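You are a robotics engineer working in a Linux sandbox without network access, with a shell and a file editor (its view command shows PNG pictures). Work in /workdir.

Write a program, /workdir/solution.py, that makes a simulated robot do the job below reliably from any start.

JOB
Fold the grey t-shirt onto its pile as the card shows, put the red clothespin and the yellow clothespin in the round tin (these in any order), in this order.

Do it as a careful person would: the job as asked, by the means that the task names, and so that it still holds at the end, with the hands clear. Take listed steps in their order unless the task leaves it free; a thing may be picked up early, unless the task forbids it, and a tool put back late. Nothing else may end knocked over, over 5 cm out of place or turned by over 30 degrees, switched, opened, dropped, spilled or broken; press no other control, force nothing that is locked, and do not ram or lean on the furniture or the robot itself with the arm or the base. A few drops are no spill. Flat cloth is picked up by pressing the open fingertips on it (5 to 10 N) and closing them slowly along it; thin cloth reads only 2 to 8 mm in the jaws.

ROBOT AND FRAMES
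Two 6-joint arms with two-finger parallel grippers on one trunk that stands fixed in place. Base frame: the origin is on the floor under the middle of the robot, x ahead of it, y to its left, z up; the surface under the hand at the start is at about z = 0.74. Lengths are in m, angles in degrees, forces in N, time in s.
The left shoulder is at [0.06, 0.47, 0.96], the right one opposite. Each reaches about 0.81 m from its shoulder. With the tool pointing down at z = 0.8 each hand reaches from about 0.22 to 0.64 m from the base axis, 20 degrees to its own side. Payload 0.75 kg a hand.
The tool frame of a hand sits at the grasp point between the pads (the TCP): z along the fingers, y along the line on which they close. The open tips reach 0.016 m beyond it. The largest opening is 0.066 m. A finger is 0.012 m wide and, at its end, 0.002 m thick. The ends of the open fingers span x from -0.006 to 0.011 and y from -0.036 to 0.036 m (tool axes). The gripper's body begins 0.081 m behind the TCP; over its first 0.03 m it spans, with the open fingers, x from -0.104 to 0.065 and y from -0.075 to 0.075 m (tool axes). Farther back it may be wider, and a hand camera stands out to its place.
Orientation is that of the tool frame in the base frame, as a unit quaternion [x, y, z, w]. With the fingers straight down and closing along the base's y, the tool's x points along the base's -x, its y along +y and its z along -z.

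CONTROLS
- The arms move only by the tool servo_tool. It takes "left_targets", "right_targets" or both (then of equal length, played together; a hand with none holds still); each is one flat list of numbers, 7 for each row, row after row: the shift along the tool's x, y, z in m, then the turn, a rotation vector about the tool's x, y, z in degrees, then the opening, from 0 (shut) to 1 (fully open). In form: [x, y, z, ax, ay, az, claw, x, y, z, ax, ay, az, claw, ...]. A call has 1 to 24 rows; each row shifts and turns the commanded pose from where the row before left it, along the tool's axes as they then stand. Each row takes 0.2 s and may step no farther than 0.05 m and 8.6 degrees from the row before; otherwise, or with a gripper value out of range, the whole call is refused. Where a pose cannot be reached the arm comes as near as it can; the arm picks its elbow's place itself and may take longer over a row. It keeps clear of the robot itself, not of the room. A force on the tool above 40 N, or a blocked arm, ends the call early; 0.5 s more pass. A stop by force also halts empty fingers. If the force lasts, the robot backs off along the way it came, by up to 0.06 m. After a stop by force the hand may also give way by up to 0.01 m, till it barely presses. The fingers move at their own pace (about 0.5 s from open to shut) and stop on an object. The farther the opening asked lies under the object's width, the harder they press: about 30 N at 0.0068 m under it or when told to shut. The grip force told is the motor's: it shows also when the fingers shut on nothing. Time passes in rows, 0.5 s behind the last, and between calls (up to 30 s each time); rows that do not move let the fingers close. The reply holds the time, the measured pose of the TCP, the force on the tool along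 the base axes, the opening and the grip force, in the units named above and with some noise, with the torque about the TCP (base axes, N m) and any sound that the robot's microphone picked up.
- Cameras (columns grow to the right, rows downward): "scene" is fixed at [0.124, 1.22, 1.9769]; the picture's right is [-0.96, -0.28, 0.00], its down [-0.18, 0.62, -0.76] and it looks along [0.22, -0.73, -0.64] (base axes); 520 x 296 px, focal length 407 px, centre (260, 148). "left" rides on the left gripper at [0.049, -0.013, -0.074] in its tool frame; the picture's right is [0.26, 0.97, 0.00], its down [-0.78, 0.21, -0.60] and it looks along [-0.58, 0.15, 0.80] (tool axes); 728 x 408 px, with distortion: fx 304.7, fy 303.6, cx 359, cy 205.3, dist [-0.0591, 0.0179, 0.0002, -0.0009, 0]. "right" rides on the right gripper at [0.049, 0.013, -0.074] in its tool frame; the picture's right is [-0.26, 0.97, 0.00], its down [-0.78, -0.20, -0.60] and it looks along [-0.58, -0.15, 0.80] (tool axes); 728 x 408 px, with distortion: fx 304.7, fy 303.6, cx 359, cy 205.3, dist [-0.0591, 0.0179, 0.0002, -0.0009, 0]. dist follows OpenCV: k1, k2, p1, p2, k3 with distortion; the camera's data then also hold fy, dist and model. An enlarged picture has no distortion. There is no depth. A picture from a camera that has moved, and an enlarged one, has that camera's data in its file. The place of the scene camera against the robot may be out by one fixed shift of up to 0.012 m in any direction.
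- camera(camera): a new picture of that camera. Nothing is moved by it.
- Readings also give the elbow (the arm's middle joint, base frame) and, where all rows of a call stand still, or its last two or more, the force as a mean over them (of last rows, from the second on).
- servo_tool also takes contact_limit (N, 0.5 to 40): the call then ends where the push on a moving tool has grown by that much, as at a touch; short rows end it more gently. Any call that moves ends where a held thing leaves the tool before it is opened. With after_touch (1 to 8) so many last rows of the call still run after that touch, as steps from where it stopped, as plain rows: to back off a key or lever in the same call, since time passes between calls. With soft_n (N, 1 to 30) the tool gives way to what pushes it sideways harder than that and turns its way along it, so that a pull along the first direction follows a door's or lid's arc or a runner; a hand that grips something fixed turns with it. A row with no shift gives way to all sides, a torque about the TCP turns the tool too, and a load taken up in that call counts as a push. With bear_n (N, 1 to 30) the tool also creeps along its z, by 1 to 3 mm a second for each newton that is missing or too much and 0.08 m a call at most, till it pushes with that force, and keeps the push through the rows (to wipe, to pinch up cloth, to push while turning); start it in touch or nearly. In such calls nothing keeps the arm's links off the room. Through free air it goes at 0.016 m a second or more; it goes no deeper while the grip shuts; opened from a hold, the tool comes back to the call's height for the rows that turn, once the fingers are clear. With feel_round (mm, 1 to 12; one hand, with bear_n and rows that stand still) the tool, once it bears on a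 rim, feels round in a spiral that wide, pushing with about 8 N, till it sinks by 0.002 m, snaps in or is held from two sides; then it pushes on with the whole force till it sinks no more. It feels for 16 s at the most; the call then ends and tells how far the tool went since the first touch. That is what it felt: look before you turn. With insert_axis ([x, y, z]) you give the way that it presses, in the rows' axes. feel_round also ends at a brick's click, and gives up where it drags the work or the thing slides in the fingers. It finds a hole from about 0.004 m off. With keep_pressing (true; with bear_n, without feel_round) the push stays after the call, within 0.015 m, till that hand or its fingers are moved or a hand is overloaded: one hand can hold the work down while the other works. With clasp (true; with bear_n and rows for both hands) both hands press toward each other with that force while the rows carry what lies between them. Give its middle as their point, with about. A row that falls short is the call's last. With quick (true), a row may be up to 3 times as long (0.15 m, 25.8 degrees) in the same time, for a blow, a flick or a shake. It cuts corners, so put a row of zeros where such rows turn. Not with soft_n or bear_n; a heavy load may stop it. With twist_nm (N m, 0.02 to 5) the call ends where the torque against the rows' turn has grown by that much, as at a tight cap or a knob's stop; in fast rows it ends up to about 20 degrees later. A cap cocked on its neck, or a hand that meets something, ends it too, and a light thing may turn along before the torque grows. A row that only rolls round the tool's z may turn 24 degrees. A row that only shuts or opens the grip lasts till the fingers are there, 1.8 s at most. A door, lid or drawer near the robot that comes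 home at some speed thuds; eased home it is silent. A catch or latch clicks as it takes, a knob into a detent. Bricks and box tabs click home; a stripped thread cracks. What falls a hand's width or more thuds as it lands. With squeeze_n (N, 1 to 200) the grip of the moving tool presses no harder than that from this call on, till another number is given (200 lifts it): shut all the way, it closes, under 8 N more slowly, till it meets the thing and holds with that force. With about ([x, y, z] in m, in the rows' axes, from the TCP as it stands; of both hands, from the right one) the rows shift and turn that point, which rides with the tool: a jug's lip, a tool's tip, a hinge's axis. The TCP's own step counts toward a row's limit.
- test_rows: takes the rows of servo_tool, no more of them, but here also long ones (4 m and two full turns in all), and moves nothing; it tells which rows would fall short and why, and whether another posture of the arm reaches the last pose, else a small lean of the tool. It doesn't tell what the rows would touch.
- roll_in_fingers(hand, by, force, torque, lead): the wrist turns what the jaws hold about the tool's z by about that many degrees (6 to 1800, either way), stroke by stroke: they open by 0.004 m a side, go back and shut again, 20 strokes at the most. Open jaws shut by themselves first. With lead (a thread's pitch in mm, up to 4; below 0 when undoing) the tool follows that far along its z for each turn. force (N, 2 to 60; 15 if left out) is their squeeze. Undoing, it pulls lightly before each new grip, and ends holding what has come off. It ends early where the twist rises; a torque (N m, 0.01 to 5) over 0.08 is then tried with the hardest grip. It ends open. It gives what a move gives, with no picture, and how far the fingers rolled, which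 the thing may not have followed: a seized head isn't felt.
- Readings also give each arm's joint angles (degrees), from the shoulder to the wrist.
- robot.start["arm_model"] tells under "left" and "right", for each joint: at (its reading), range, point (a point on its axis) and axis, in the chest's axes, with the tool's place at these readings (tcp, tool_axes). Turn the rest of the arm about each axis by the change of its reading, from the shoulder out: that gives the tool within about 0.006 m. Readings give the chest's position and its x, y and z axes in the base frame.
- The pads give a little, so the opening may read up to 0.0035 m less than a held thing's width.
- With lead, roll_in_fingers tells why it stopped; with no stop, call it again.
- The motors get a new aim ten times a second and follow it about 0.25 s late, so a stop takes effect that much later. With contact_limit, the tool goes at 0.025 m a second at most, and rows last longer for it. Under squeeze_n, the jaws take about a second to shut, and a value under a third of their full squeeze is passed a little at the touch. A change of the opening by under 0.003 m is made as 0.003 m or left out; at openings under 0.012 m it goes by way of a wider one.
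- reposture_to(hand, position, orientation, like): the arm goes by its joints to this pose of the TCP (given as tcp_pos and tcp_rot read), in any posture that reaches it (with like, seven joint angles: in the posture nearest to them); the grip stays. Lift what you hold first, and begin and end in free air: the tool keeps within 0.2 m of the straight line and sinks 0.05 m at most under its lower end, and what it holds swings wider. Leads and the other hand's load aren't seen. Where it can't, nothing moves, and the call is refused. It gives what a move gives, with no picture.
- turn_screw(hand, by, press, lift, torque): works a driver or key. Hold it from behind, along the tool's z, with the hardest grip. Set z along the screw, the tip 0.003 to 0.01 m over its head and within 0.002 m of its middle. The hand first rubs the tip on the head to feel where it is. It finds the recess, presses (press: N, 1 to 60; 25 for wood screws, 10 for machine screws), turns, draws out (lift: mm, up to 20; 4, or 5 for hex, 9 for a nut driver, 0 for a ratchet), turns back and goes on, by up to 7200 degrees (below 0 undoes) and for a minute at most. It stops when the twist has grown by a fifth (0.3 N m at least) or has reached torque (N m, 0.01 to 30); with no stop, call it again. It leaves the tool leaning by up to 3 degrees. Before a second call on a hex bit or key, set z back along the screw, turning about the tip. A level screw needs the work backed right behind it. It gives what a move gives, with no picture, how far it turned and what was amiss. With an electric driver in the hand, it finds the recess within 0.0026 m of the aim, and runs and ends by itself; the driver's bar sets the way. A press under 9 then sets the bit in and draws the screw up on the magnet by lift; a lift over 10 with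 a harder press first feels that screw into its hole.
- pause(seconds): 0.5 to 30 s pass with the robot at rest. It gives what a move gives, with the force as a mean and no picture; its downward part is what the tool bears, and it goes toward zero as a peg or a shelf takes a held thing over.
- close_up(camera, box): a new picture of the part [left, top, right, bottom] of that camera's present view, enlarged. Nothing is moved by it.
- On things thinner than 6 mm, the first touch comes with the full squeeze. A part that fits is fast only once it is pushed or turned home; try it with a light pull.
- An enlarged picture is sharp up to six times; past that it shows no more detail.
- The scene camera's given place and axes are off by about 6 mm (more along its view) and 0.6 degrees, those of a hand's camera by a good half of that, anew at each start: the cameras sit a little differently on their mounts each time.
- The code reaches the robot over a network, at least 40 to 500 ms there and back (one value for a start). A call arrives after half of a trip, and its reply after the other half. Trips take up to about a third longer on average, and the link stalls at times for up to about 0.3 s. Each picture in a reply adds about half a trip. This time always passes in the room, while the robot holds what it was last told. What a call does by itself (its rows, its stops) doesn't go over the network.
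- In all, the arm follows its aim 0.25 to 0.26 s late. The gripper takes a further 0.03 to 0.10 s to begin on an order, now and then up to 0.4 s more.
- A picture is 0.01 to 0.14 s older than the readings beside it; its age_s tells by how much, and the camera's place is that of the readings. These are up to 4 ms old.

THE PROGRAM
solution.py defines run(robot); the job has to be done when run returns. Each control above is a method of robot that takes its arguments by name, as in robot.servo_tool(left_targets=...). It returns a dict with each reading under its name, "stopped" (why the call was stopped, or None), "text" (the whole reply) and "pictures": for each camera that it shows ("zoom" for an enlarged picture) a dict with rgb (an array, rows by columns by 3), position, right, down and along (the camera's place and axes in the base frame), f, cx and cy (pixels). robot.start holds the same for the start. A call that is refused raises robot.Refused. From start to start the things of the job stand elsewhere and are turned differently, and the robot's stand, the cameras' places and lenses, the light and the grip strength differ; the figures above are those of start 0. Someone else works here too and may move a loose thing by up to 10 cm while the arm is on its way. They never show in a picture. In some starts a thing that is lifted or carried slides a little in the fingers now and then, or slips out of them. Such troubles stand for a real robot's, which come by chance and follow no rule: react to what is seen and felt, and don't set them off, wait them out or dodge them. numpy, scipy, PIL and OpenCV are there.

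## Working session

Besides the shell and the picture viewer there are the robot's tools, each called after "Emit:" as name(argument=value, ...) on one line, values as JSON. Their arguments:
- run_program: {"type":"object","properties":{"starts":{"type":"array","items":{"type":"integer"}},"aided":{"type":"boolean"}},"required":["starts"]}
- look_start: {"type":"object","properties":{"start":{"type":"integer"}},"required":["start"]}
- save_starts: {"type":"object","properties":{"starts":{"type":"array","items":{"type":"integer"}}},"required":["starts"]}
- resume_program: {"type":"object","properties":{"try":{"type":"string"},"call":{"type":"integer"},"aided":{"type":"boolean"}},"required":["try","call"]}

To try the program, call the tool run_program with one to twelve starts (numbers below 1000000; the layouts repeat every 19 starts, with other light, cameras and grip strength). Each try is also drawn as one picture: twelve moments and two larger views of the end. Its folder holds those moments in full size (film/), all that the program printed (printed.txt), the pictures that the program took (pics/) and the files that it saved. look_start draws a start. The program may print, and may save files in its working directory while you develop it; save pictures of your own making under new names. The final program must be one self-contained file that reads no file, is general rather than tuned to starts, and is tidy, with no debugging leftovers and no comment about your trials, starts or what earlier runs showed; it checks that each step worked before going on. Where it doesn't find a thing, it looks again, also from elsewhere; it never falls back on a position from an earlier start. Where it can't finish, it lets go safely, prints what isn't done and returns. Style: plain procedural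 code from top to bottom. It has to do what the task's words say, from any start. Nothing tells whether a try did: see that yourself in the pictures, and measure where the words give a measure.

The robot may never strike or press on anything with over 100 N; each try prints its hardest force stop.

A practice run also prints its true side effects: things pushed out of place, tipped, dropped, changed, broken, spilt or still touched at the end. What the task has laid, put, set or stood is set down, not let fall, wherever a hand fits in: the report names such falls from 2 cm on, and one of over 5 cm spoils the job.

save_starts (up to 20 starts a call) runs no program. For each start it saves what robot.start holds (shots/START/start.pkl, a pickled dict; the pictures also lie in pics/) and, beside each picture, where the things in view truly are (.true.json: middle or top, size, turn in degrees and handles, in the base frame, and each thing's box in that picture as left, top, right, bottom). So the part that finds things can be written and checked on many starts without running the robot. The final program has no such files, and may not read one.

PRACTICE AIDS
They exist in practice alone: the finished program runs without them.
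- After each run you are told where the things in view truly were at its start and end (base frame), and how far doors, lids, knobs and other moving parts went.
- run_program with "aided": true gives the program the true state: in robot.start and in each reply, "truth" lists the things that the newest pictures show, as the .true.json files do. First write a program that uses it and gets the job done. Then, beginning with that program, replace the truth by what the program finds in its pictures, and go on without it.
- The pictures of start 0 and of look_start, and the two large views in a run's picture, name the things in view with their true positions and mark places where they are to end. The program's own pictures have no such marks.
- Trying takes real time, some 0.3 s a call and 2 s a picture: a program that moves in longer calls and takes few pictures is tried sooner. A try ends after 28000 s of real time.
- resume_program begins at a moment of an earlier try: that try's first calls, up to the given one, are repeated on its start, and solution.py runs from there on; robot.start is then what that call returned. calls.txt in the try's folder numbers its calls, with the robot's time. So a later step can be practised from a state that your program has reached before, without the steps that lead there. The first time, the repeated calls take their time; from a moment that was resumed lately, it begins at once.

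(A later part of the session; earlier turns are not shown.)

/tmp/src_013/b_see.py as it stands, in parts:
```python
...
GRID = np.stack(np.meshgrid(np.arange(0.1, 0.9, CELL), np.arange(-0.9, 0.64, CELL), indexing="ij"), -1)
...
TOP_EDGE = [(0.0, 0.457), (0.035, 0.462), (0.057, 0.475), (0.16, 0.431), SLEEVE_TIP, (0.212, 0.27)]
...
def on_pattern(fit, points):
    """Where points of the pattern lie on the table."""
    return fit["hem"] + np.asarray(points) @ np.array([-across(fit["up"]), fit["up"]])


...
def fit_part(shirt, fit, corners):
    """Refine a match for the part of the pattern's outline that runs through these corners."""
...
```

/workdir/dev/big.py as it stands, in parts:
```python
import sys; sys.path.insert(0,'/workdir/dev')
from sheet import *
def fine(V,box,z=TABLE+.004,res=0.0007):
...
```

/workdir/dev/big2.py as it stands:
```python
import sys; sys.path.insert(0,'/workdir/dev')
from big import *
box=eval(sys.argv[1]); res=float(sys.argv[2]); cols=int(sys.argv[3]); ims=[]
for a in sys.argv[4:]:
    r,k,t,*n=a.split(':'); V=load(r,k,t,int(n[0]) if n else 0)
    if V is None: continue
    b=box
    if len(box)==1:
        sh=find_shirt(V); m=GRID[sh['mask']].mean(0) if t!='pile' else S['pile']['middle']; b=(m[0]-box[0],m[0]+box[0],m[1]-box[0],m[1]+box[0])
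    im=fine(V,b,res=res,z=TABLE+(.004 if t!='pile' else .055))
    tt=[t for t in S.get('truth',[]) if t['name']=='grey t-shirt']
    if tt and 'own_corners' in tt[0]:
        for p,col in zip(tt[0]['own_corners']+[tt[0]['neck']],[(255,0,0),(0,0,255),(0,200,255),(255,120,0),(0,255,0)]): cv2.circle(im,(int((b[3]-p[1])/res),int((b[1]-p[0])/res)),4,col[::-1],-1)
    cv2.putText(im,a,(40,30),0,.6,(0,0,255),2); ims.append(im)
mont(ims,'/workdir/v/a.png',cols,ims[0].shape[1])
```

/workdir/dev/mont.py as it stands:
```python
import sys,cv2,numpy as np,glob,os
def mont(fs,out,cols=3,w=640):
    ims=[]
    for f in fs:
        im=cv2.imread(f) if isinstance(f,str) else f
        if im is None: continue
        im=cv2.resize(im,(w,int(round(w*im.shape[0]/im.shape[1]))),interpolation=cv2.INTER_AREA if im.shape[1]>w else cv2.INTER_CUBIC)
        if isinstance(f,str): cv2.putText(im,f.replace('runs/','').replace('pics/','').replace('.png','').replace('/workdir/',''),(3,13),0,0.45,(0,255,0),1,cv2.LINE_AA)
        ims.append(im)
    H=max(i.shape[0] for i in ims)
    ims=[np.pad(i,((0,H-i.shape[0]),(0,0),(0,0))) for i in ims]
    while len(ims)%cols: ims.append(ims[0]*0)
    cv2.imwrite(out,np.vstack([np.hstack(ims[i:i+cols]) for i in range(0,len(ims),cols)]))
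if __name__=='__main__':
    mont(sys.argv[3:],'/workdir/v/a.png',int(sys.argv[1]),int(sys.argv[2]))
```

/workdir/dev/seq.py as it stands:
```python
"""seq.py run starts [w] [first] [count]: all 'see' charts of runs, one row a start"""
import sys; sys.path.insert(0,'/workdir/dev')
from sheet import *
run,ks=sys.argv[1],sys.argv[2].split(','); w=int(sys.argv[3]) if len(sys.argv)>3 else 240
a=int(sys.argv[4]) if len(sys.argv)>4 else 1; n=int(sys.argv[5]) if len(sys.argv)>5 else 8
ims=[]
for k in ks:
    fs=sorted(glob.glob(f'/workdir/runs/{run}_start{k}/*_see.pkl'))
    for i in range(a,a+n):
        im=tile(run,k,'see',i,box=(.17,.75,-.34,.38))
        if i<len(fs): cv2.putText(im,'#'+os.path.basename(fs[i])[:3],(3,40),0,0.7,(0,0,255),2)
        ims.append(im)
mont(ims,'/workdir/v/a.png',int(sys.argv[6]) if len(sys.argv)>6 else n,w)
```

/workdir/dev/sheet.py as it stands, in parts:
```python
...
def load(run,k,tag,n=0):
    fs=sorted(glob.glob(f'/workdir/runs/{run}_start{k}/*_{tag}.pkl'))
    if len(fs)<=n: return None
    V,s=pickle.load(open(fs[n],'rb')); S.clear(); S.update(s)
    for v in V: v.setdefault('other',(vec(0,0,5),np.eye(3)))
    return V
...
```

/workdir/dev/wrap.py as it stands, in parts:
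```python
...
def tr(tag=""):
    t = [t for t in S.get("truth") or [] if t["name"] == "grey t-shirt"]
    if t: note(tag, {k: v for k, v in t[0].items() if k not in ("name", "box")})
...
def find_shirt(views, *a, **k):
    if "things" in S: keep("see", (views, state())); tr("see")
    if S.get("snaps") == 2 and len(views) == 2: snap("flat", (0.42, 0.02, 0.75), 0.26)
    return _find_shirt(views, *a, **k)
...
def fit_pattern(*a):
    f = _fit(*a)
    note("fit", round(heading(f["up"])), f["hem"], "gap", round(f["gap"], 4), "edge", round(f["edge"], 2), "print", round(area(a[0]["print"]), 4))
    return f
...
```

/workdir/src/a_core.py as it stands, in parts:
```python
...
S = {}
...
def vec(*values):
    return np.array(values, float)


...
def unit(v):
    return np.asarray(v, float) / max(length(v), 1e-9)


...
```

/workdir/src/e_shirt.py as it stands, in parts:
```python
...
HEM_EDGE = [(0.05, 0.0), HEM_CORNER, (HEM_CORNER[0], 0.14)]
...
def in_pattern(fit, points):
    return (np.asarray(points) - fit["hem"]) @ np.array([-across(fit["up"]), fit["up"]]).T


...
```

```bash
cd /workdir; python dev/seq.py 014 4,9,11,17,12 240 5 8; for k in 4 9 11; do echo == $k; grep -E "pinch|far_corner \(|near_fold|fit |turn_over|open_out" runs/014_start$k/notes.txt | sed -e 's/array//g' -e 's/np.float64//g' | cut -c1-210 | awk 'NR>12' | grep -v "> near\|> open" | head -42; done
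```

```text
== 4
#115 t=255 real=1151 pinch (0.6, 6.0, 0.0) real 58 [('left', ([0.2936, 0.154 ]), -1, 'lean', 1, 'op', 0.0044, 33.1, 'tips', ([0.2895, 0.1582, 0.7601]))]
#123 t=276 real=1426 pinch (0.6, 6.0, 0.0) real 132 [('right', ([0.3992, 0.056 ]), 167, 'lean', 11, 'op', 0.0034, 32.5, 'tips', ([0.3969, 0.0496, 0.7564]))]
#129 t=290 real=1618 fit 129 [ 0.4687 -0.1467] gap 0.0143 edge 0.38 print 0.0017
#129 t=290 real=1618 fit 60 [ 0.193  -0.2592] gap 0.0022 edge 0.38 print 0.0017
#129 t=290 real=1618 fit -48 [0.1341 0.1549] gap 0.0301 edge 0.38 print 0.0017
#129 t=290 real=1618 < far_corner ('other sleeve', (0.0040145998074684035))
#132 t=307 real=1731 pinch (0.6, 6.0, 0.0) real 93 [('left', ([ 0.5544, -0.0094]), 31, 'lean', 31, 'op', 0.0031, 32.9, 'tips', ([ 0.545 , -0.007 ,  0.7479])), ('right', ([ 0.3235, -0.2632]), 149, 'lean', 1, 'op
#136 t=317 real=1854 < open_out None
#140 t=324 real=1866 fit 100 [ 0.4559 -0.2465] gap 0.01 edge 0.91 print 0.0
#140 t=324 real=1866 > turn_over, face up False
#143 t=336 real=1928 pinch (0.6, 6.0, 0.0) real 62 [('left', ([0.4891, 0.1873]), 8, 'lean', 2, 'op', 0.0031, 32.7, 'tips', ([0.4813, 0.1904, 0.755 ])), ('right', ([ 0.5595, -0.2073]), -175, 'lean', 1, 'op', 0.0
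#148 t=346 real=2054 < turn_over True
#153 t=352 real=2066 fit 100 [ 0.3879 -0.1985] gap 0.0093 edge 0.77 print 0.0004
#153 t=352 real=2066 > turn_over, face up True
#156 t=365 real=2122 pinch (0.6, 6.0, 0.0) real 56 [('left', ([0.4313, 0.2249]), 15, 'lean', 1, 'op', 0.0031, 33.4, 'tips', ([0.4244, 0.2272, 0.7578])), ('right', ([ 0.4872, -0.1554]), -174, 'lean', 2, 'op', 0.
#161 t=374 real=2256 < turn_over True
#165 t=380 real=2267 fit 100 [ 0.3799 -0.1945] gap 0.0099 edge 0.75 print 0.0
#165 t=380 real=2267 > turn_over, face up False
#168 t=402 real=2438 pinch (0.6, 6.0, 0.0) real 171 [('left', ([0.4171, 0.2249]), 15, 'lean', 1, 'op', 0.0034, 30.6, 'tips', ([0.4098, 0.2288, 0.7578])), ('right', ([ 0.4781, -0.1505]), -175, 'lean', 1, 'op', 0
#173 t=412 real=2570 < turn_over True
#177 t=417 real=2593 fit 100 [ 0.3639 -0.1825] gap 0.0175 edge 0.7 print 0.0004
#179 t=432 real=2695 pinch (0.6, 6.0, 0.0) real 102 [('left', ([0.5421, 0.1664]), 84, 'lean', 2, 'op', 0.0048, 32.7, 'tips', ([0.5342, 0.1708, 0.7532]))]
#187 t=451 real=2909 pinch (0.6, 6.0, 0.0) real 88 [('right', ([0.3134, 0.0348]), 149, 'lean', 2, 'op', 0.0031, 33.2, 'tips', ([0.3103, 0.0241, 0.7512]))]
#194 t=466 real=3069 fit 132 [ 0.4939 -0.1469] gap 0.0182 edge 0.51 print 0.0
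#194 t=466 real=3069 fit 42 [ 0.1571 -0.1939] gap 0.0052 edge 0.51 print 0.0
#194 t=466 real=3069 fit -48 [0.1621 0.1589] gap 0.0243 edge 0.51 print 0.0
#194 t=466 real=3069 < far_corner ('other sleeve', (0.00836339211913181))
#196 t=468 real=3096 pinch (0.6, 6.0, 0.0) real 0 [('left', ([ 0.5758, -0.0694]), 84, 'lean', 1, 'op', 0.0265, 0.0, 'tips', ([0.2814, 0.1509, 0.871 ])), ('right', ([ 0.3201, -0.2724]), 149, 'lean', 47, 'op', 0.
#196 t=468 real=3096 pinch (0.75, 8.0, 0.0) real 0 [('left', ([ 0.5758, -0.0694]), 84, 'lean', 1, 'op', 0.0265, 0.0, 'tips', ([0.2814, 0.1509, 0.871 ])), ('right', ([ 0.3201, -0.2724]), 149, 'lean', 47, 'op', 0
#196 t=468 real=3096 < open_out None
#200 t=472 real=3110 fit 70 [ 0.2333 -0.2641] gap 0.0281 edge 0.68 print 0.0
#202 t=486 real=3187 pinch (0.6, 6.0, 0.0) real 78 [('left', ([0.5329, 0.0682]), 79, 'lean', 11, 'op', 0.0037, 11.8, 'tips', ([0.5278, 0.0715, 0.76  ]))]
#210 t=505 real=3372 pinch (0.6, 6.0, 0.0) real 85 [('right', ([0.3281, 0.0444]), 147, 'lean', 2, 'op', 0.0027, 28.1, 'tips', ([0.3251, 0.0345, 0.7536]))]
#217 t=520 real=3524 fit 120 [ 0.447  -0.2552] gap 0.004 edge 0.61 print 0.0
#217 t=520 real=3524 fit 54 [ 0.1608 -0.3181] gap 0.016 edge 0.61 print 0.0
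#217 t=520 real=3524 fit -39 [0.1013 0.0327] gap 0.0281 edge 0.61 print 0.0
#217 t=520 real=3524 < far_corner ('hem', (0.008306107719015129))
#219 t=529 real=3613 pinch (0.6, 6.0, 0.0) real 89 [('right', ([ 0.573 , -0.1716]), 73, 'lean', 2, 'op', 0.0031, 33.7, 'tips', ([ 0.5681, -0.1735,  0.7601]))]
#224 t=539 real=3704 < open_out None
#228 t=544 real=3716 fit 106 [ 0.4114 -0.2291] gap 0.0023 edge 0.79 print 0.0
#228 t=544 real=3716 > turn_over, face up True
#231 t=557 real=3758 pinch (0.6, 6.0, 0.0) real 42 [('left', ([0.4113, 0.2146]), 12, 'lean', 1, 'op', 0.0031, 33.0, 'tips', ([0.4042, 0.2171, 0.7589])), ('right', ([ 0.5101, -0.1789]), -166, 'lean', 2, 'op', 0.
== 9
#101 t=218 real=1241 > turn_over, face up True
#104 t=230 real=1301 pinch (0.6, 6.0, 0.0) real 60 [('left', ([0.489 , 0.2746]), 8, 'lean', 1, 'op', 0.0029, 33.1, 'tips', ([0.4835, 0.2756, 0.7597])), ('right', ([ 0.5117, -0.1277]), -180, 'lean', 1, 'op', 0.0
#109 t=240 real=1433 < turn_over True
#113 t=246 real=1444 fit 94 [ 0.396  -0.1574] gap 0.0151 edge 0.79 print 0.0
#115 t=256 real=1497 pinch (0.6, 6.0, 0.0) real 53 [('left', ([0.61  , 0.1799]), 90, 'lean', 11, 'op', 0.0036, 32.5, 'tips', ([0.6068, 0.1812, 0.7658]))]
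#124 t=278 real=1747 pinch (0.6, 6.0, 0.0) real 111 [('right', ([ 0.3716, -0.03  ]), -179, 'lean', 1, 'op', 0.0025, 32.8, 'tips', ([ 0.3704, -0.0292,  0.7595]))]
#131 t=294 real=1927 fit 135 [ 0.5146 -0.0906] gap 0.0217 edge 0.5 print 0.0006
#131 t=294 real=1927 fit 45 [ 0.1734 -0.1506] gap 0.0024 edge 0.5 print 0.0006
#131 t=294 real=1927 fit -48 [0.1741 0.2109] gap 0.0264 edge 0.5 print 0.0006
#131 t=294 real=1927 < far_corner ('other sleeve', (0.0049887785210887235))
#133 t=297 real=1948 pinch (0.6, 6.0, 0.0) real 0 [('left', ([ 0.5848, -0.0065]), 90, 'lean', 0, 'op', 0.0263, 0.0, 'tips', ([0.2841, 0.2623, 0.8761])), ('right', ([ 0.3091, -0.2072]), -179, 'lean', 48, 'op', 0
#133 t=297 real=1948 pinch (0.75, 8.0, 0.0) real 0 [('left', ([ 0.5848, -0.0065]), 90, 'lean', 0, 'op', 0.0263, 0.0, 'tips', ([0.2841, 0.2623, 0.8761])), ('right', ([ 0.3091, -0.2072]), -179, 'lean', 48, 'op', 
#133 t=297 real=1948 < open_out None
#137 t=300 real=1957 fit 70 [ 0.2293 -0.1961] gap 0.0325 edge 0.7 print 0.0009
#139 t=310 real=2001 pinch (0.6, 6.0, 0.0) real 44 [('left', ([0.5333, 0.1297]), 131, 'lean', 0, 'op', 0.0029, 33.3, 'tips', ([0.5328, 0.1298, 0.7694]))]
#148 t=336 real=2300 pinch (0.6, 6.0, 0.0) real 170 [('right', ([0.3664, 0.0553]), -165, 'lean', 9, 'op', 0.0043, 4.2, 'tips', ([0.368 , 0.0611, 0.7733]))]
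#156 t=353 real=2501 fit 138 [ 0.4229 -0.0339] gap 0.0063 edge 0.47 print 0.0
#156 t=353 real=2501 fit 60 [ 0.101  -0.1272] gap 0.016 edge 0.47 print 0.0
#156 t=353 real=2501 fit -51 [0.0593 0.2707] gap 0.0161 edge 0.47 print 0.0
#156 t=353 real=2501 < far_corner ('hem', (0.012262830845746104))
#156 t=353 real=2501 pinch (0.6, 6.0, 0.0) real 0 [('right', ([0.518 , 0.0874]), -165, 'lean', 48, 'op', 0.0644, 0.0, 'tips', ([ 0.2355, -0.2078,  1.357 ]))]
#156 t=353 real=2501 pinch (0.75, 8.0, 0.0) real 0 [('right', ([0.518 , 0.0874]), -165, 'lean', 48, 'op', 0.0644, 0.0, 'tips', ([ 0.2355, -0.2078,  1.357 ]))]
#156 t=353 real=2501 < open_out None
#162 t=359 real=2539 fit 78 [ 0.2002 -0.209 ] gap 0.0051 edge 0.52 print 0.0
#162 t=359 real=2539 > turn_over, face up False
#166 t=373 real=2640 pinch (0.6, 6.0, 0.0) real 101 [('left', ([0.4094, 0.1792]), -11, 'lean', 3, 'op', 0.0032, 32.8, 'tips', ([0.409 , 0.1788, 0.7624])), ('right', ([ 0.3279, -0.1636]), 175, 'lean', 3, 'op', 0
#171 t=384 real=2810 < turn_over True
#176 t=391 real=2822 fit 70 [ 0.2173 -0.1721] gap 0.0295 edge 0.64 print 0.0
#178 t=404 real=2904 pinch (0.6, 6.0, 0.0) real 82 [('left', ([0.5449, 0.0878]), 86, 'lean', 12, 'op', 0.0029, 8.8, 'tips', ([0.5463, 0.0894, 0.7695]))]
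#186 t=425 real=3094 pinch (0.6, 6.0, 0.0) real 75 [('right', ([0.3367, 0.0322]), 157, 'lean', 2, 'op', 0.0022, 32.7, 'tips', ([0.3318, 0.0237, 0.7496]))]
#193 t=440 real=3242 fit 144 [ 0.4901 -0.0712] gap 0.0175 edge 0.48 print 0.0
#193 t=440 real=3242 fit 36 [ 0.1019 -0.1112] gap 0.0215 edge 0.48 print 0.0
#193 t=440 real=3242 fit -27 [0.0791 0.1364] gap 0.0195 edge 0.48 print 0.0
#193 t=440 real=3242 < far_corner (None, (0.01996355221543428))
#197 t=450 real=3302 pinch (0.6, 6.0, 0.0) real 39 [('left', ([0.546 , 0.0449]), 78, 'lean', 21, 'op', 0.0029, 32.8, 'tips', ([0.5476, 0.0473, 0.7657]))]
#206 t=476 real=3543 pinch (0.6, 6.0, 0.0) real 126 [('right', ([ 0.3425, -0.0163]), -171, 'lean', 2, 'op', 0.0043, 6.5, 'tips', ([ 0.3369, -0.0265,  0.7523]))]
#214 t=493 real=3697 fit 120 [ 0.487  -0.1192] gap 0.0216 edge 0.51 print 0.0
#214 t=493 real=3697 fit 42 [ 0.1611 -0.1219] gap 0.0027 edge 0.51 print 0.0
#214 t=493 real=3697 fit -36 [0.1299 0.1552] gap 0.0252 edge 0.51 print 0.0
#214 t=493 real=3697 < far_corner ('other sleeve', (0.0054500491483741986))
#218 t=506 real=3765 pinch (0.6, 6.0, 0.0) real 48 [('left', ([0.5809, 0.0034]), 53, 'lean', 35, 'op', 0.0025, 32.6, 'tips', ([0.5744, 0.004 , 0.7537])), ('right', ([ 0.3037, -0.2034]), 160, 'lean', 1, 'op', 0.
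#223 t=517 real=3864 < open_out None
== 11
#105 t=232 real=1166 pinch (0.6, 6.0, 0.0) real 98 [('left', ([0.62  , 0.1433]), 75, 'lean', 18, 'op', 0.0049, 32.5, 'tips', ([0.6167, 0.1413, 0.7688]))]
#113 t=252 real=1442 pinch (0.6, 6.0, 0.0) real 126 [('right', ([0.3496, 0.0597]), 171, 'lean', 5, 'op', 0.003, 33.2, 'tips', ([0.351 , 0.0548, 0.7623]))]
#119 t=266 real=1717 fit 120 [ 0.523  -0.1072] gap 0.0146 edge 0.5 print 0.0
#119 t=266 real=1717 fit 45 [ 0.2054 -0.1306] gap 0.0027 edge 0.5 print 0.0
#119 t=266 real=1717 fit -51 [0.2353 0.2747] gap 0.0215 edge 0.5 print 0.0
#119 t=266 real=1717 < far_corner ('other sleeve', (0.005803939303573311))
#120 t=269 real=1739 pinch (0.6, 6.0, 0.0) real 0 [('left', ([0.6175, 0.016 ]), 75, 'lean', 1, 'op', 0.0267, 0.1, 'tips', ([0.3053, 0.2316, 0.8729])), ('right', ([ 0.3221, -0.1916]), 171, 'lean', 47, 'op', 0.06
#120 t=269 real=1739 pinch (0.75, 8.0, 0.0) real 0 [('left', ([0.6175, 0.016 ]), 75, 'lean', 1, 'op', 0.0267, 0.1, 'tips', ([0.3053, 0.2316, 0.8729])), ('right', ([ 0.3221, -0.1916]), 171, 'lean', 47, 'op', 0.0
#120 t=269 real=1739 < open_out None
#123 t=273 real=1751 fit 70 [ 0.2653 -0.1841] gap 0.0303 edge 0.7 print 0.0
#125 t=282 real=1802 pinch (0.6, 6.0, 0.0) real 51 [('left', ([0.5701, 0.1488]), 114, 'lean', 8, 'op', 0.0032, 32.6, 'tips', ([0.5618, 0.1508, 0.7516]))]
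#133 t=306 real=2081 pinch (0.6, 6.0, 0.0) real 139 [('right', ([0.3166, 0.0661]), 145, 'lean', 3, 'op', 0.0023, 3.8, 'tips', ([0.3215, 0.0629, 0.7702]))]
#139 t=320 real=2251 fit 120 [ 0.451  -0.1752] gap 0.0238 edge 0.54 print 0.0
#139 t=320 real=2251 fit 36 [ 0.1259 -0.1152] gap 0.0209 edge 0.54 print 0.0
#139 t=320 real=2251 fit -27 [0.1031 0.1364] gap 0.0214 edge 0.54 print 0.0
#139 t=320 real=2251 < far_corner (None, (0.02292171771822103))
#142 t=329 real=2330 pinch (0.6, 6.0, 0.0) real 56 [('left', ([0.5585, 0.1355]), 102, 'lean', 5, 'op', 0.0034, 33.4, 'tips', ([0.5554, 0.1369, 0.7642]))]
#150 t=349 real=2578 pinch (0.6, 6.0, 0.0) real 104 [('right', ([0.3333, 0.0469]), 149, 'lean', 1, 'op', 0.003, 30.6, 'tips', ([0.3348, 0.0431, 0.7631]))]
#156 t=363 real=2748 fit 135 [ 0.5426 -0.0906] gap 0.0163 edge 0.5 print 0.0
#156 t=363 real=2748 fit 42 [ 0.1811 -0.1259] gap 0.0091 edge 0.5 print 0.0
#156 t=363 real=2748 fit -48 [0.2021 0.2189] gap 0.0207 edge 0.5 print 0.0
#156 t=363 real=2748 < far_corner ('other sleeve', (0.011815157436093123))
#157 t=366 real=2770 pinch (0.6, 6.0, 0.0) real 0 [('left', ([0.6007, 0.0008]), 102, 'lean', 1, 'op', 0.0267, 0.0, 'tips', ([0.3055, 0.2377, 0.8749])), ('right', ([ 0.3251, -0.1963]), 149, 'lean', 48, 'op', 0.0
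#157 t=366 real=2770 pinch (0.75, 8.0, 0.0) real 0 [('left', ([0.6007, 0.0008]), 102, 'lean', 1, 'op', 0.0267, 0.0, 'tips', ([0.3055, 0.2377, 0.8749])), ('right', ([ 0.3251, -0.1963]), 149, 'lean', 48, 'op', 0.
#157 t=366 real=2770 < open_out None
#160 t=369 real=2778 fit 70 [ 0.2693 -0.2081] gap 0.0283 edge 0.68 print 0.0
#162 t=383 real=2867 pinch (0.6, 6.0, 0.0) real 89 [('left', ([0.583 , 0.0795]), 77, 'lean', 20, 'op', 0.0023, 32.8, 'tips', ([0.5776, 0.0857, 0.7519]))]
#170 t=402 real=3053 pinch (0.6, 6.0, 0.0) real 83 [('right', ([0.3307, 0.0532]), 151, 'lean', 3, 'op', 0.0029, 32.4, 'tips', ([0.3348, 0.0484, 0.7627]))]
#176 t=416 real=3205 fit 126 [ 0.4592 -0.1301] gap 0.013 edge 0.45 print 0.0
#176 t=416 real=3205 fit 36 [ 0.1019 -0.0952] gap 0.0108 edge 0.45 print 0.0
#176 t=416 real=3205 fit -36 [0.0939 0.1392] gap 0.0211 edge 0.45 print 0.0
#176 t=416 real=3205 < far_corner ('other sleeve', (0.012166357042388163))
#179 t=428 real=3270 pinch (0.6, 6.0, 0.0) real 45 [('left', ([0.5408, 0.0069]), 54, 'lean', 23, 'op', 0.0031, 33.1, 'tips', ([0.5316, 0.0099, 0.7549])), ('right', ([ 0.3175, -0.1913]), 148, 'lean', 1, 'op', 0.
#183 t=439 real=3383 < open_out None
#187 t=446 real=3395 fit 106 [ 0.5034 -0.1331] gap 0.0387 edge 0.9 print 0.0051
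#189 t=460 real=3467 pinch (0.6, 6.0, 0.0) real 72 [('left', ([0.5618, 0.2911]), 133, 'lean', 2, 'op', 0.0039, 4.6, 'tips', ([0.554 , 0.2929, 0.7521]))]
#198 t=481 real=3655 pinch (0.6, 6.0, 0.0) real 84 [('right', ([ 0.3679, -0.012 ]), -180, 'lean', 2, 'op', 0.0032, 32.9, 'tips', ([ 0.367 , -0.0181,  0.7588]))]
#204 t=495 real=3778 fit 120 [ 0.555  -0.1432] gap 0.0133 edge 0.48 print 0.0
#204 t=495 real=3778 fit 36 [ 0.2099 -0.1312] gap 0.0106 edge 0.48 print 0.0
#204 t=495 real=3779 fit -27 [0.1951 0.1364] gap 0.0204 edge 0.48 print 0.0
#204 t=495 real=3779 < far_corner (None, (0.016686317651795284))
#205 t=498 real=3792 pinch (0.6, 6.0, 0.0) real 0 [('left', ([0.6346, 0.0011]), 133, 'lean', 1, 'op', 0.0268, 0.0, 'tips', ([0.3065, 0.2547, 0.8727]))]
```

View /workdir/v/a.png

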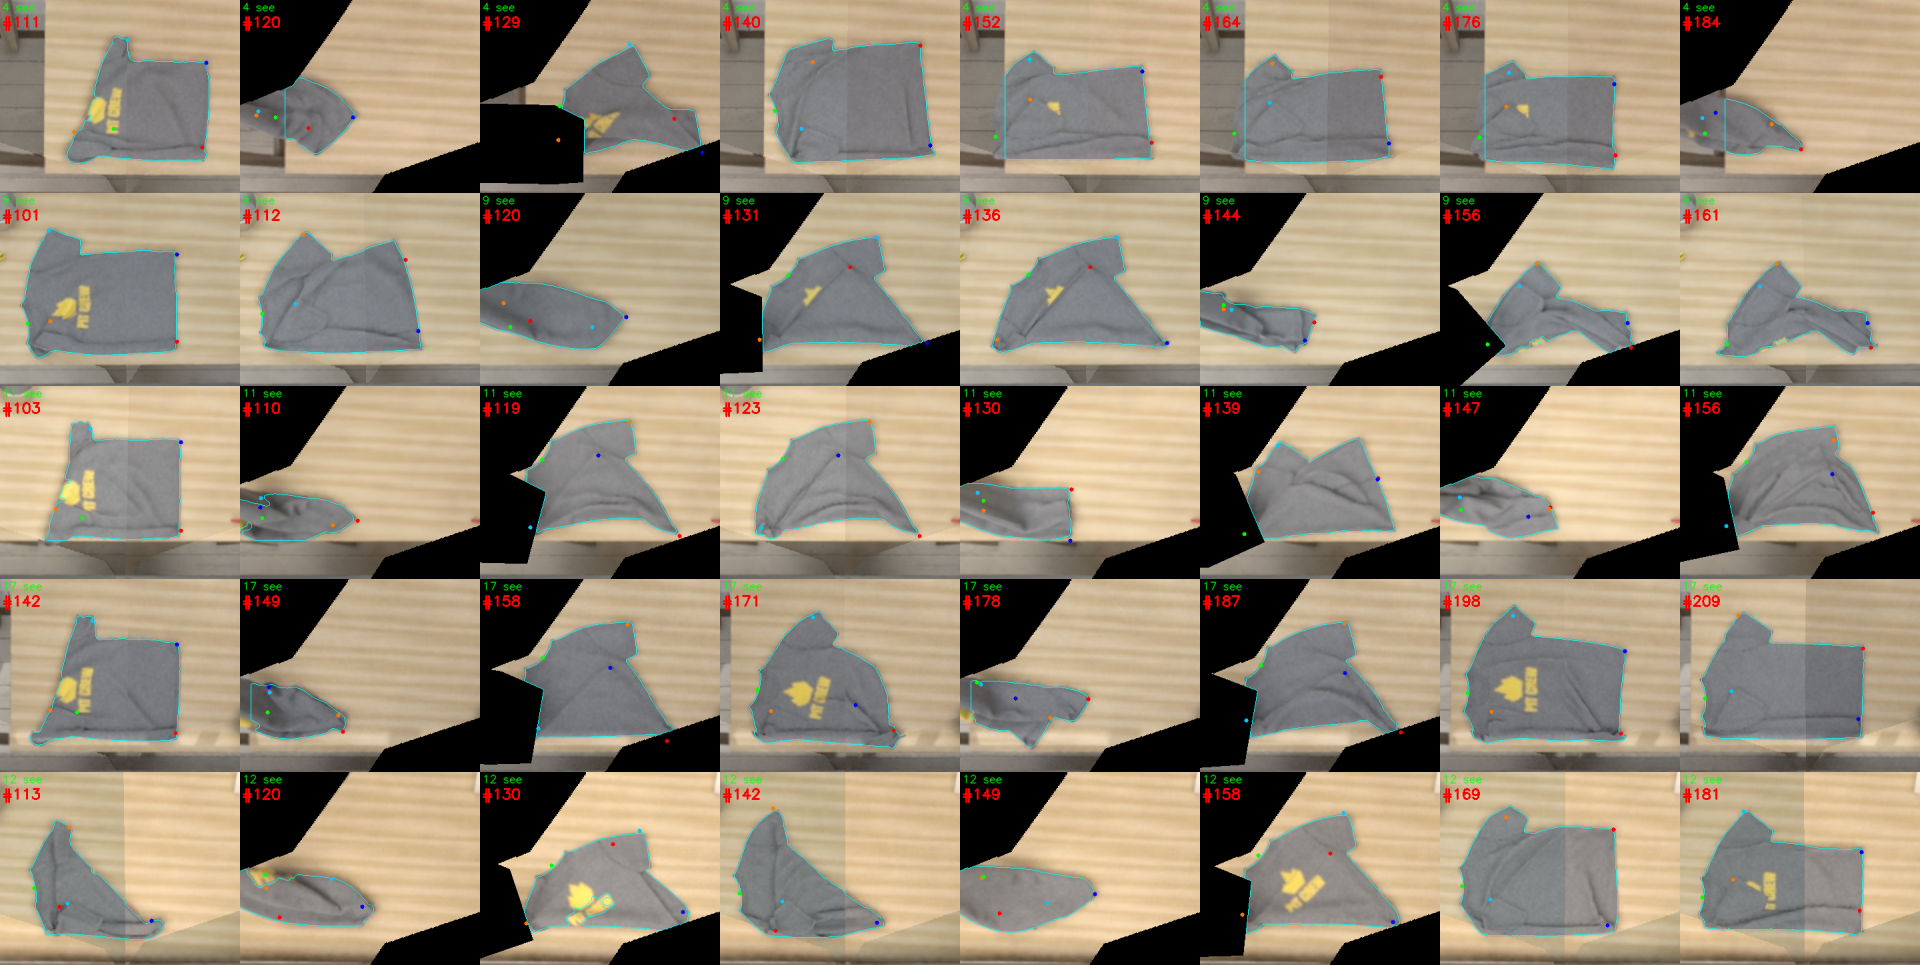

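```bash
cd /workdir; python dev/mont.py 4 490 $(ls runs/014_start9/10[5-9]_*.jpg runs/014_start9/11[0-3]_*.jpg) $(ls runs/014_start6/11[2-9]_*.jpg runs/014_start6/12[0-2]_*.jpg| head -3); cp v/a.png v/b.png; python dev/big2.py "(.22,.70,-.24,.36)" 0.001 3 014:9:see:5 014:9:see:6 014:6:see:5 014:6:see:6 014:6:see:7 014:17:see:13; grep -A8 "> turn_over" runs/014_start9/notes.txt | head -12 | cut -c1-400
```

```text
#101 t=218 real=1241 > turn_over, face up True
#104 t=230 real=1301 pinch (0.6, 6.0, 0.0) real 60 [('left', array([0.489 , 0.2746]), 8, 'lean', 1, 'op', 0.0029, 33.1, 'tips', array([0.4835, 0.2756, 0.7597])), ('right', array([ 0.5117, -0.1277]), -180, 'lean', 1, 'op', 0.0029, 33.3, 'tips', array([ 0.5099, -0.1246,  0.7655]))]
#107 t=238 real=1411 lay (0.4281773011875479, (0.27, 0.385), np.float64(0.06)) True apart 0.417 [(0.0029, [2.6, -1.6, 4.3]), (0.0025, [2.5, 3.9, 4.0])]
#108 t=238 real=1415 release at [array([0.2896, 0.2698, 0.7602]), array([ 0.2904, -0.1472,  0.7613])] [0.0029, 0.0025]
#109 t=240 real=1433 < turn_over True
#112 t=246 real=1443 see {'centre': [0.418, 0.1, 0.747], 'corners': [[0.273, -0.168, 0.75], [0.606, -0.089, 0.748], [0.6, 0.213, 0.748], [0.286, 0.297, 0.758]], 'top_z': 0.773, 'own_corners': [[0.548, -0.118, 0.742], [0.334, -0.155, 0.744], [0.417, 0.212, 0.771], [0.624, 0.189, 0.741]], 'lies_open': 0.76, 'neck': [0.386, 0.313, 0.742]}
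#113 t=246 real=1444 fit 94 [ 0.396  -0.1574] gap 0.0151 edge 0.79 print 0.0
#113 t=246 real=1444 > open_out
#113 t=246 real=1444 > take_corner
--
#162 t=359 real=2539 > turn_over, face up False
#165 t=371 real=2591 STOP servo_tool stopped in row 7 (right hand): the held thing left the tool; the commanded pose is now the measured one t: 371.1 left_tcp_pos: [0.407, 0.1731, 0.7605] left_tcp_rot: [0.775, 0.631, -0.004, 0.026] left_force: [-2.3, 2.3, 4.0] left_wrist_torque: [-0.16, -0.09, 0.05]  : [-0.0001, -0.0, 0.9599] chest axes: [[1.0, 0.0, 0.0003], [0.0, 1.0, 0.0], [-0.0003, 0.0, 1.0]] s
```

View /workdir/v/a.png

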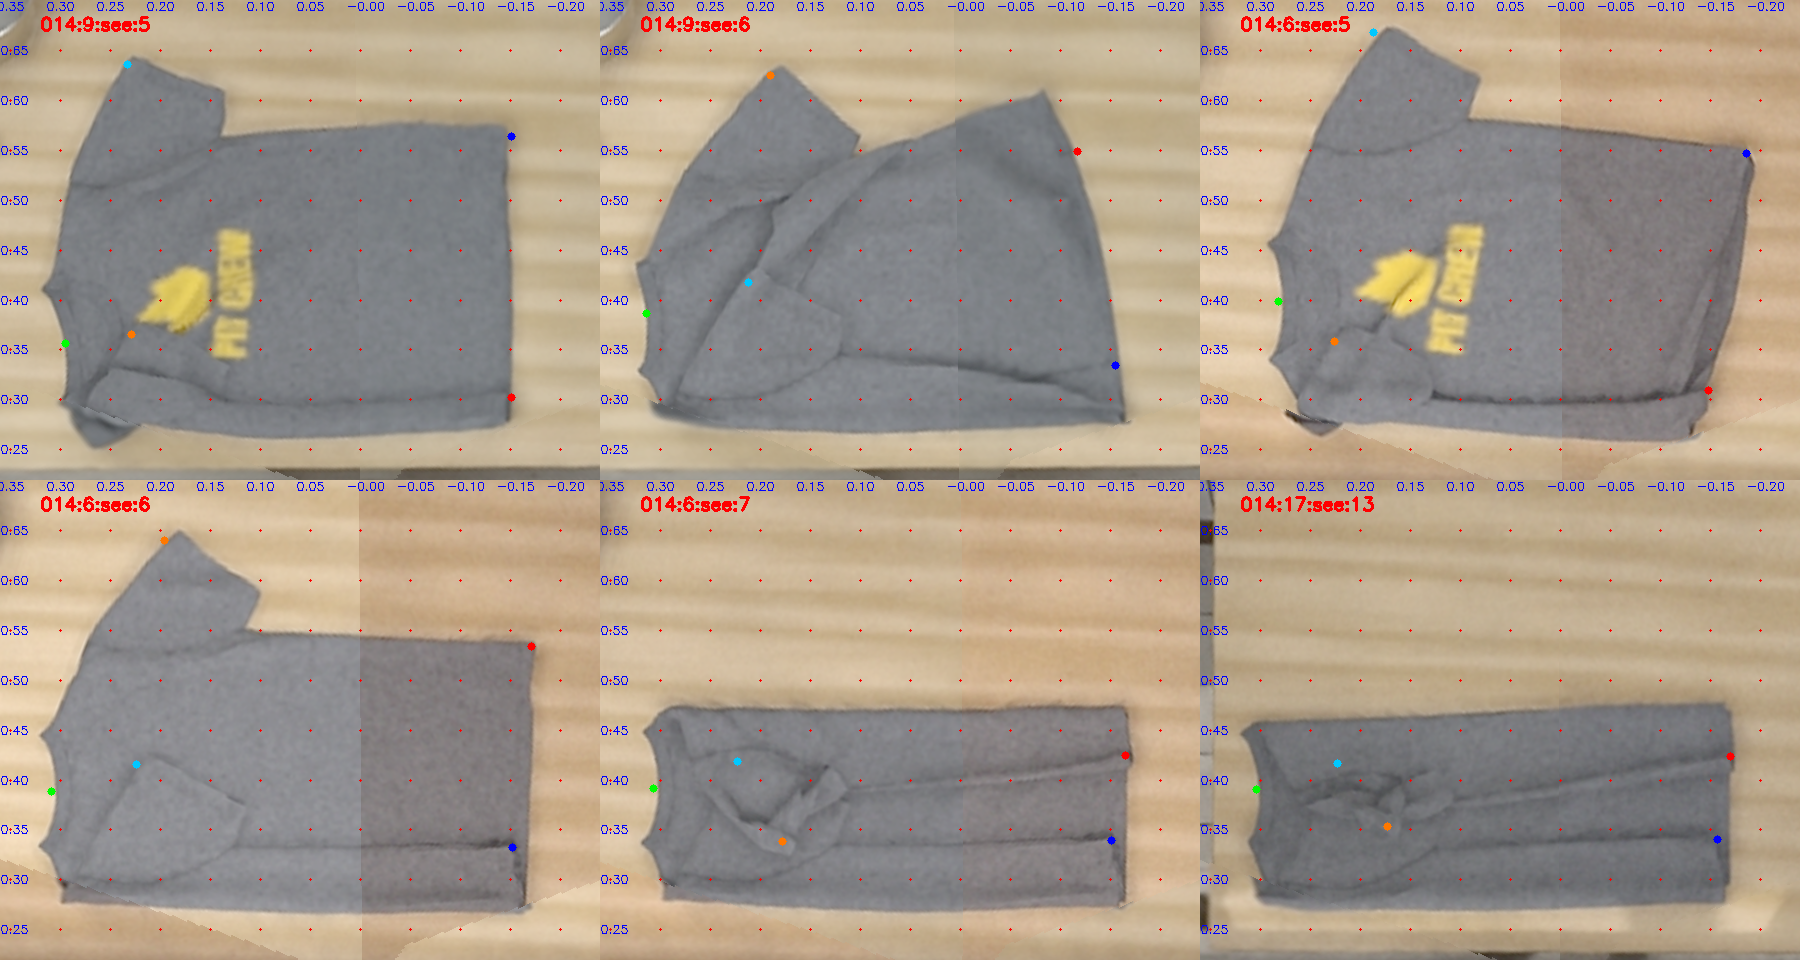

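View /workdir/v/b.png

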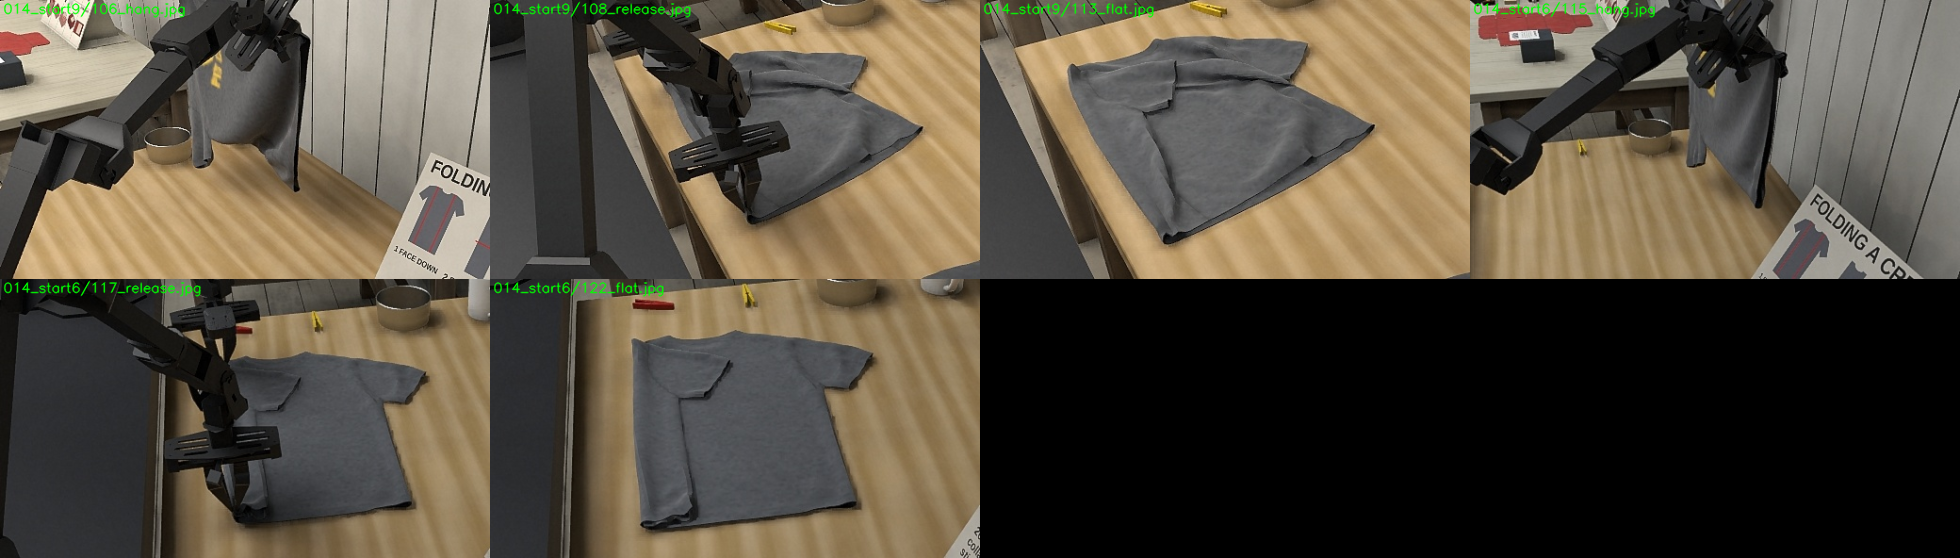

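```bash
cd /workdir; cat > /tmp/p3.py <<'E'
import sys,pickle,glob,re; sys.path.insert(0,'/workdir/dev')
from big import *
run=sys.argv[1]; ims=[]
for k in sys.argv[2].split(','):
    L=open(f'/workdir/runs/{run}_start{k}/notes.txt').read().split('\n')
    fs=sorted(glob.glob(f'/workdir/runs/{run}_start{k}/*_see.pkl')); ns=[int(os.path.basename(f)[:3]) for f in fs]
    for i,l in enumerate(L):
        if '< fold_far_side True' in l:
            n=int(l.split()[0][1:]); j=[a for a,m in enumerate(ns) if m>n][0]
            out=[]
            for jj in (j-1,j):
                V=load(run,k,'see',jj); sh=find_shirt(V)
                if jj==j-1:
                    fit=fit_pattern(sh,range(70,115,2),S['spot'][0]+.08); ft=fit_part(sh,fit,TOP_EDGE); fh=fit_part(sh,fit,HEM_EDGE)
                    a,b=fh['hem'],on_pattern(ft,(0,.457)); fit={'hem':a,'up':unit(b-a)}
                    tt=[t for t in S['truth'] if t['name']=='grey t-shirt'][0]; n0=vec(*tt['neck'][:2])
                else:
                    tt=[t for t in S['truth'] if t['name']=='grey t-shirt'][0]; n1=vec(*tt['neck'][:2])
                    ims.append(fine(V,(.24,.54,-.22,.36),res=.001)); cv2.putText(ims[-1],k,(40,30),0,.8,(0,0,255),2)
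                q=in_pattern(fit,GRID[sh['mask']])
                out.append(' '.join('%4.0f/%3.0f'%tuple(1000*np.percentile(q[np.abs(q[:,1]-al)<.006,0],(0.5,99.5))) for al in (.02,.12,.22,.32,.42)))
            print(k.rjust(2),open(f'/workdir/runs/{run}_start{k}/printed.txt').read().split('\n')[0][32:75].ljust(44),'|',out[0],'|',out[1],'| neck moved %.0f'%(1000*(n1-n0)[0]),tt['top_z'])
mont(ims,'/workdir/v/a.png',3,580)
E
python /tmp/p3.py 014 0,1,2,3,6,7,12,15,17
```

```text
 0 (0.25, 0.36), -90, 0.6), 0.0, 0.6, 0, 'open  | -103/173 -104/172 -104/174 -102/239 -105/201 |  -93/107  -94/108  -96/106  -97/103  -97/103 | neck moved 8 0.77
 1 ((0.255, 0.36), -90, 0.45), 0.0, 0.6, 1, 'o  |  -95/173 -102/174 -107/179 -106/246 -101/167 |  -89/103  -96/106 -101/107 -100/106  -96/106 | neck moved 8 0.771
 2 ((0.252, 0.362), -35, 0.45), 0.0, 0.6, 0, '  | -101/173 -107/173 -109/173 -106/241 -107/186 |  -95/118 -103/113 -105/105 -106/105 -106/106 | neck moved 1 0.769
 3 (0.25, 0.36), -90, 0.6), 0.04, 0.6, 1, 'wip  | -101/173  -99/175  -97/177  -93/240  -86/178 |  -89/107  -89/109  -89/116  -86/118  -80/118 | neck moved 11 0.774
 6 , ((0.252, 0.362), -35, 0.45), 0.04, 0.6, 1  |  -98/172 -102/170 -107/169 -107/234 -108/199 |  -92/106  -98/100 -107/ 95 -107/ 89 -106/ 86 | neck moved 3 0.776
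 7 (0.25, 0.36), -90, 0.6), 0.0, 0.85, 0, 'wip  | -103/171 -103/173 -102/174 -100/239 -101/194 |  -89/107  -93/109  -92/106  -91/105  -89/105 | neck moved 14 0.772
12 ((0.25, 0.36), -90, 0.6), 0.04, 0.85, 1, 'o  |  -93/169 -100/172 -105/171 -105/242 -102/171 |  -81/105  -90/104  -95/111  -94/108  -90/101 | neck moved 13 0.774
15 0.255, 0.36), -90, 0.45), 0.04, 0.85, 0, 'w  | -103/171 -101/171 -104/172 -108/239 -113/204 |  -93/129  -95/123  -98/114 -102/108 -105/101 | neck moved 9 0.767
17 ((0.252, 0.362), -35, 0.45), 0.04, 0.85, 1,  | -102/174 -109/175 -113/177 -111/241 -113/182 |  -96/102 -103/ 97 -109/ 89 -109/ 83 -112/ 76 | neck moved 1 0.8
```

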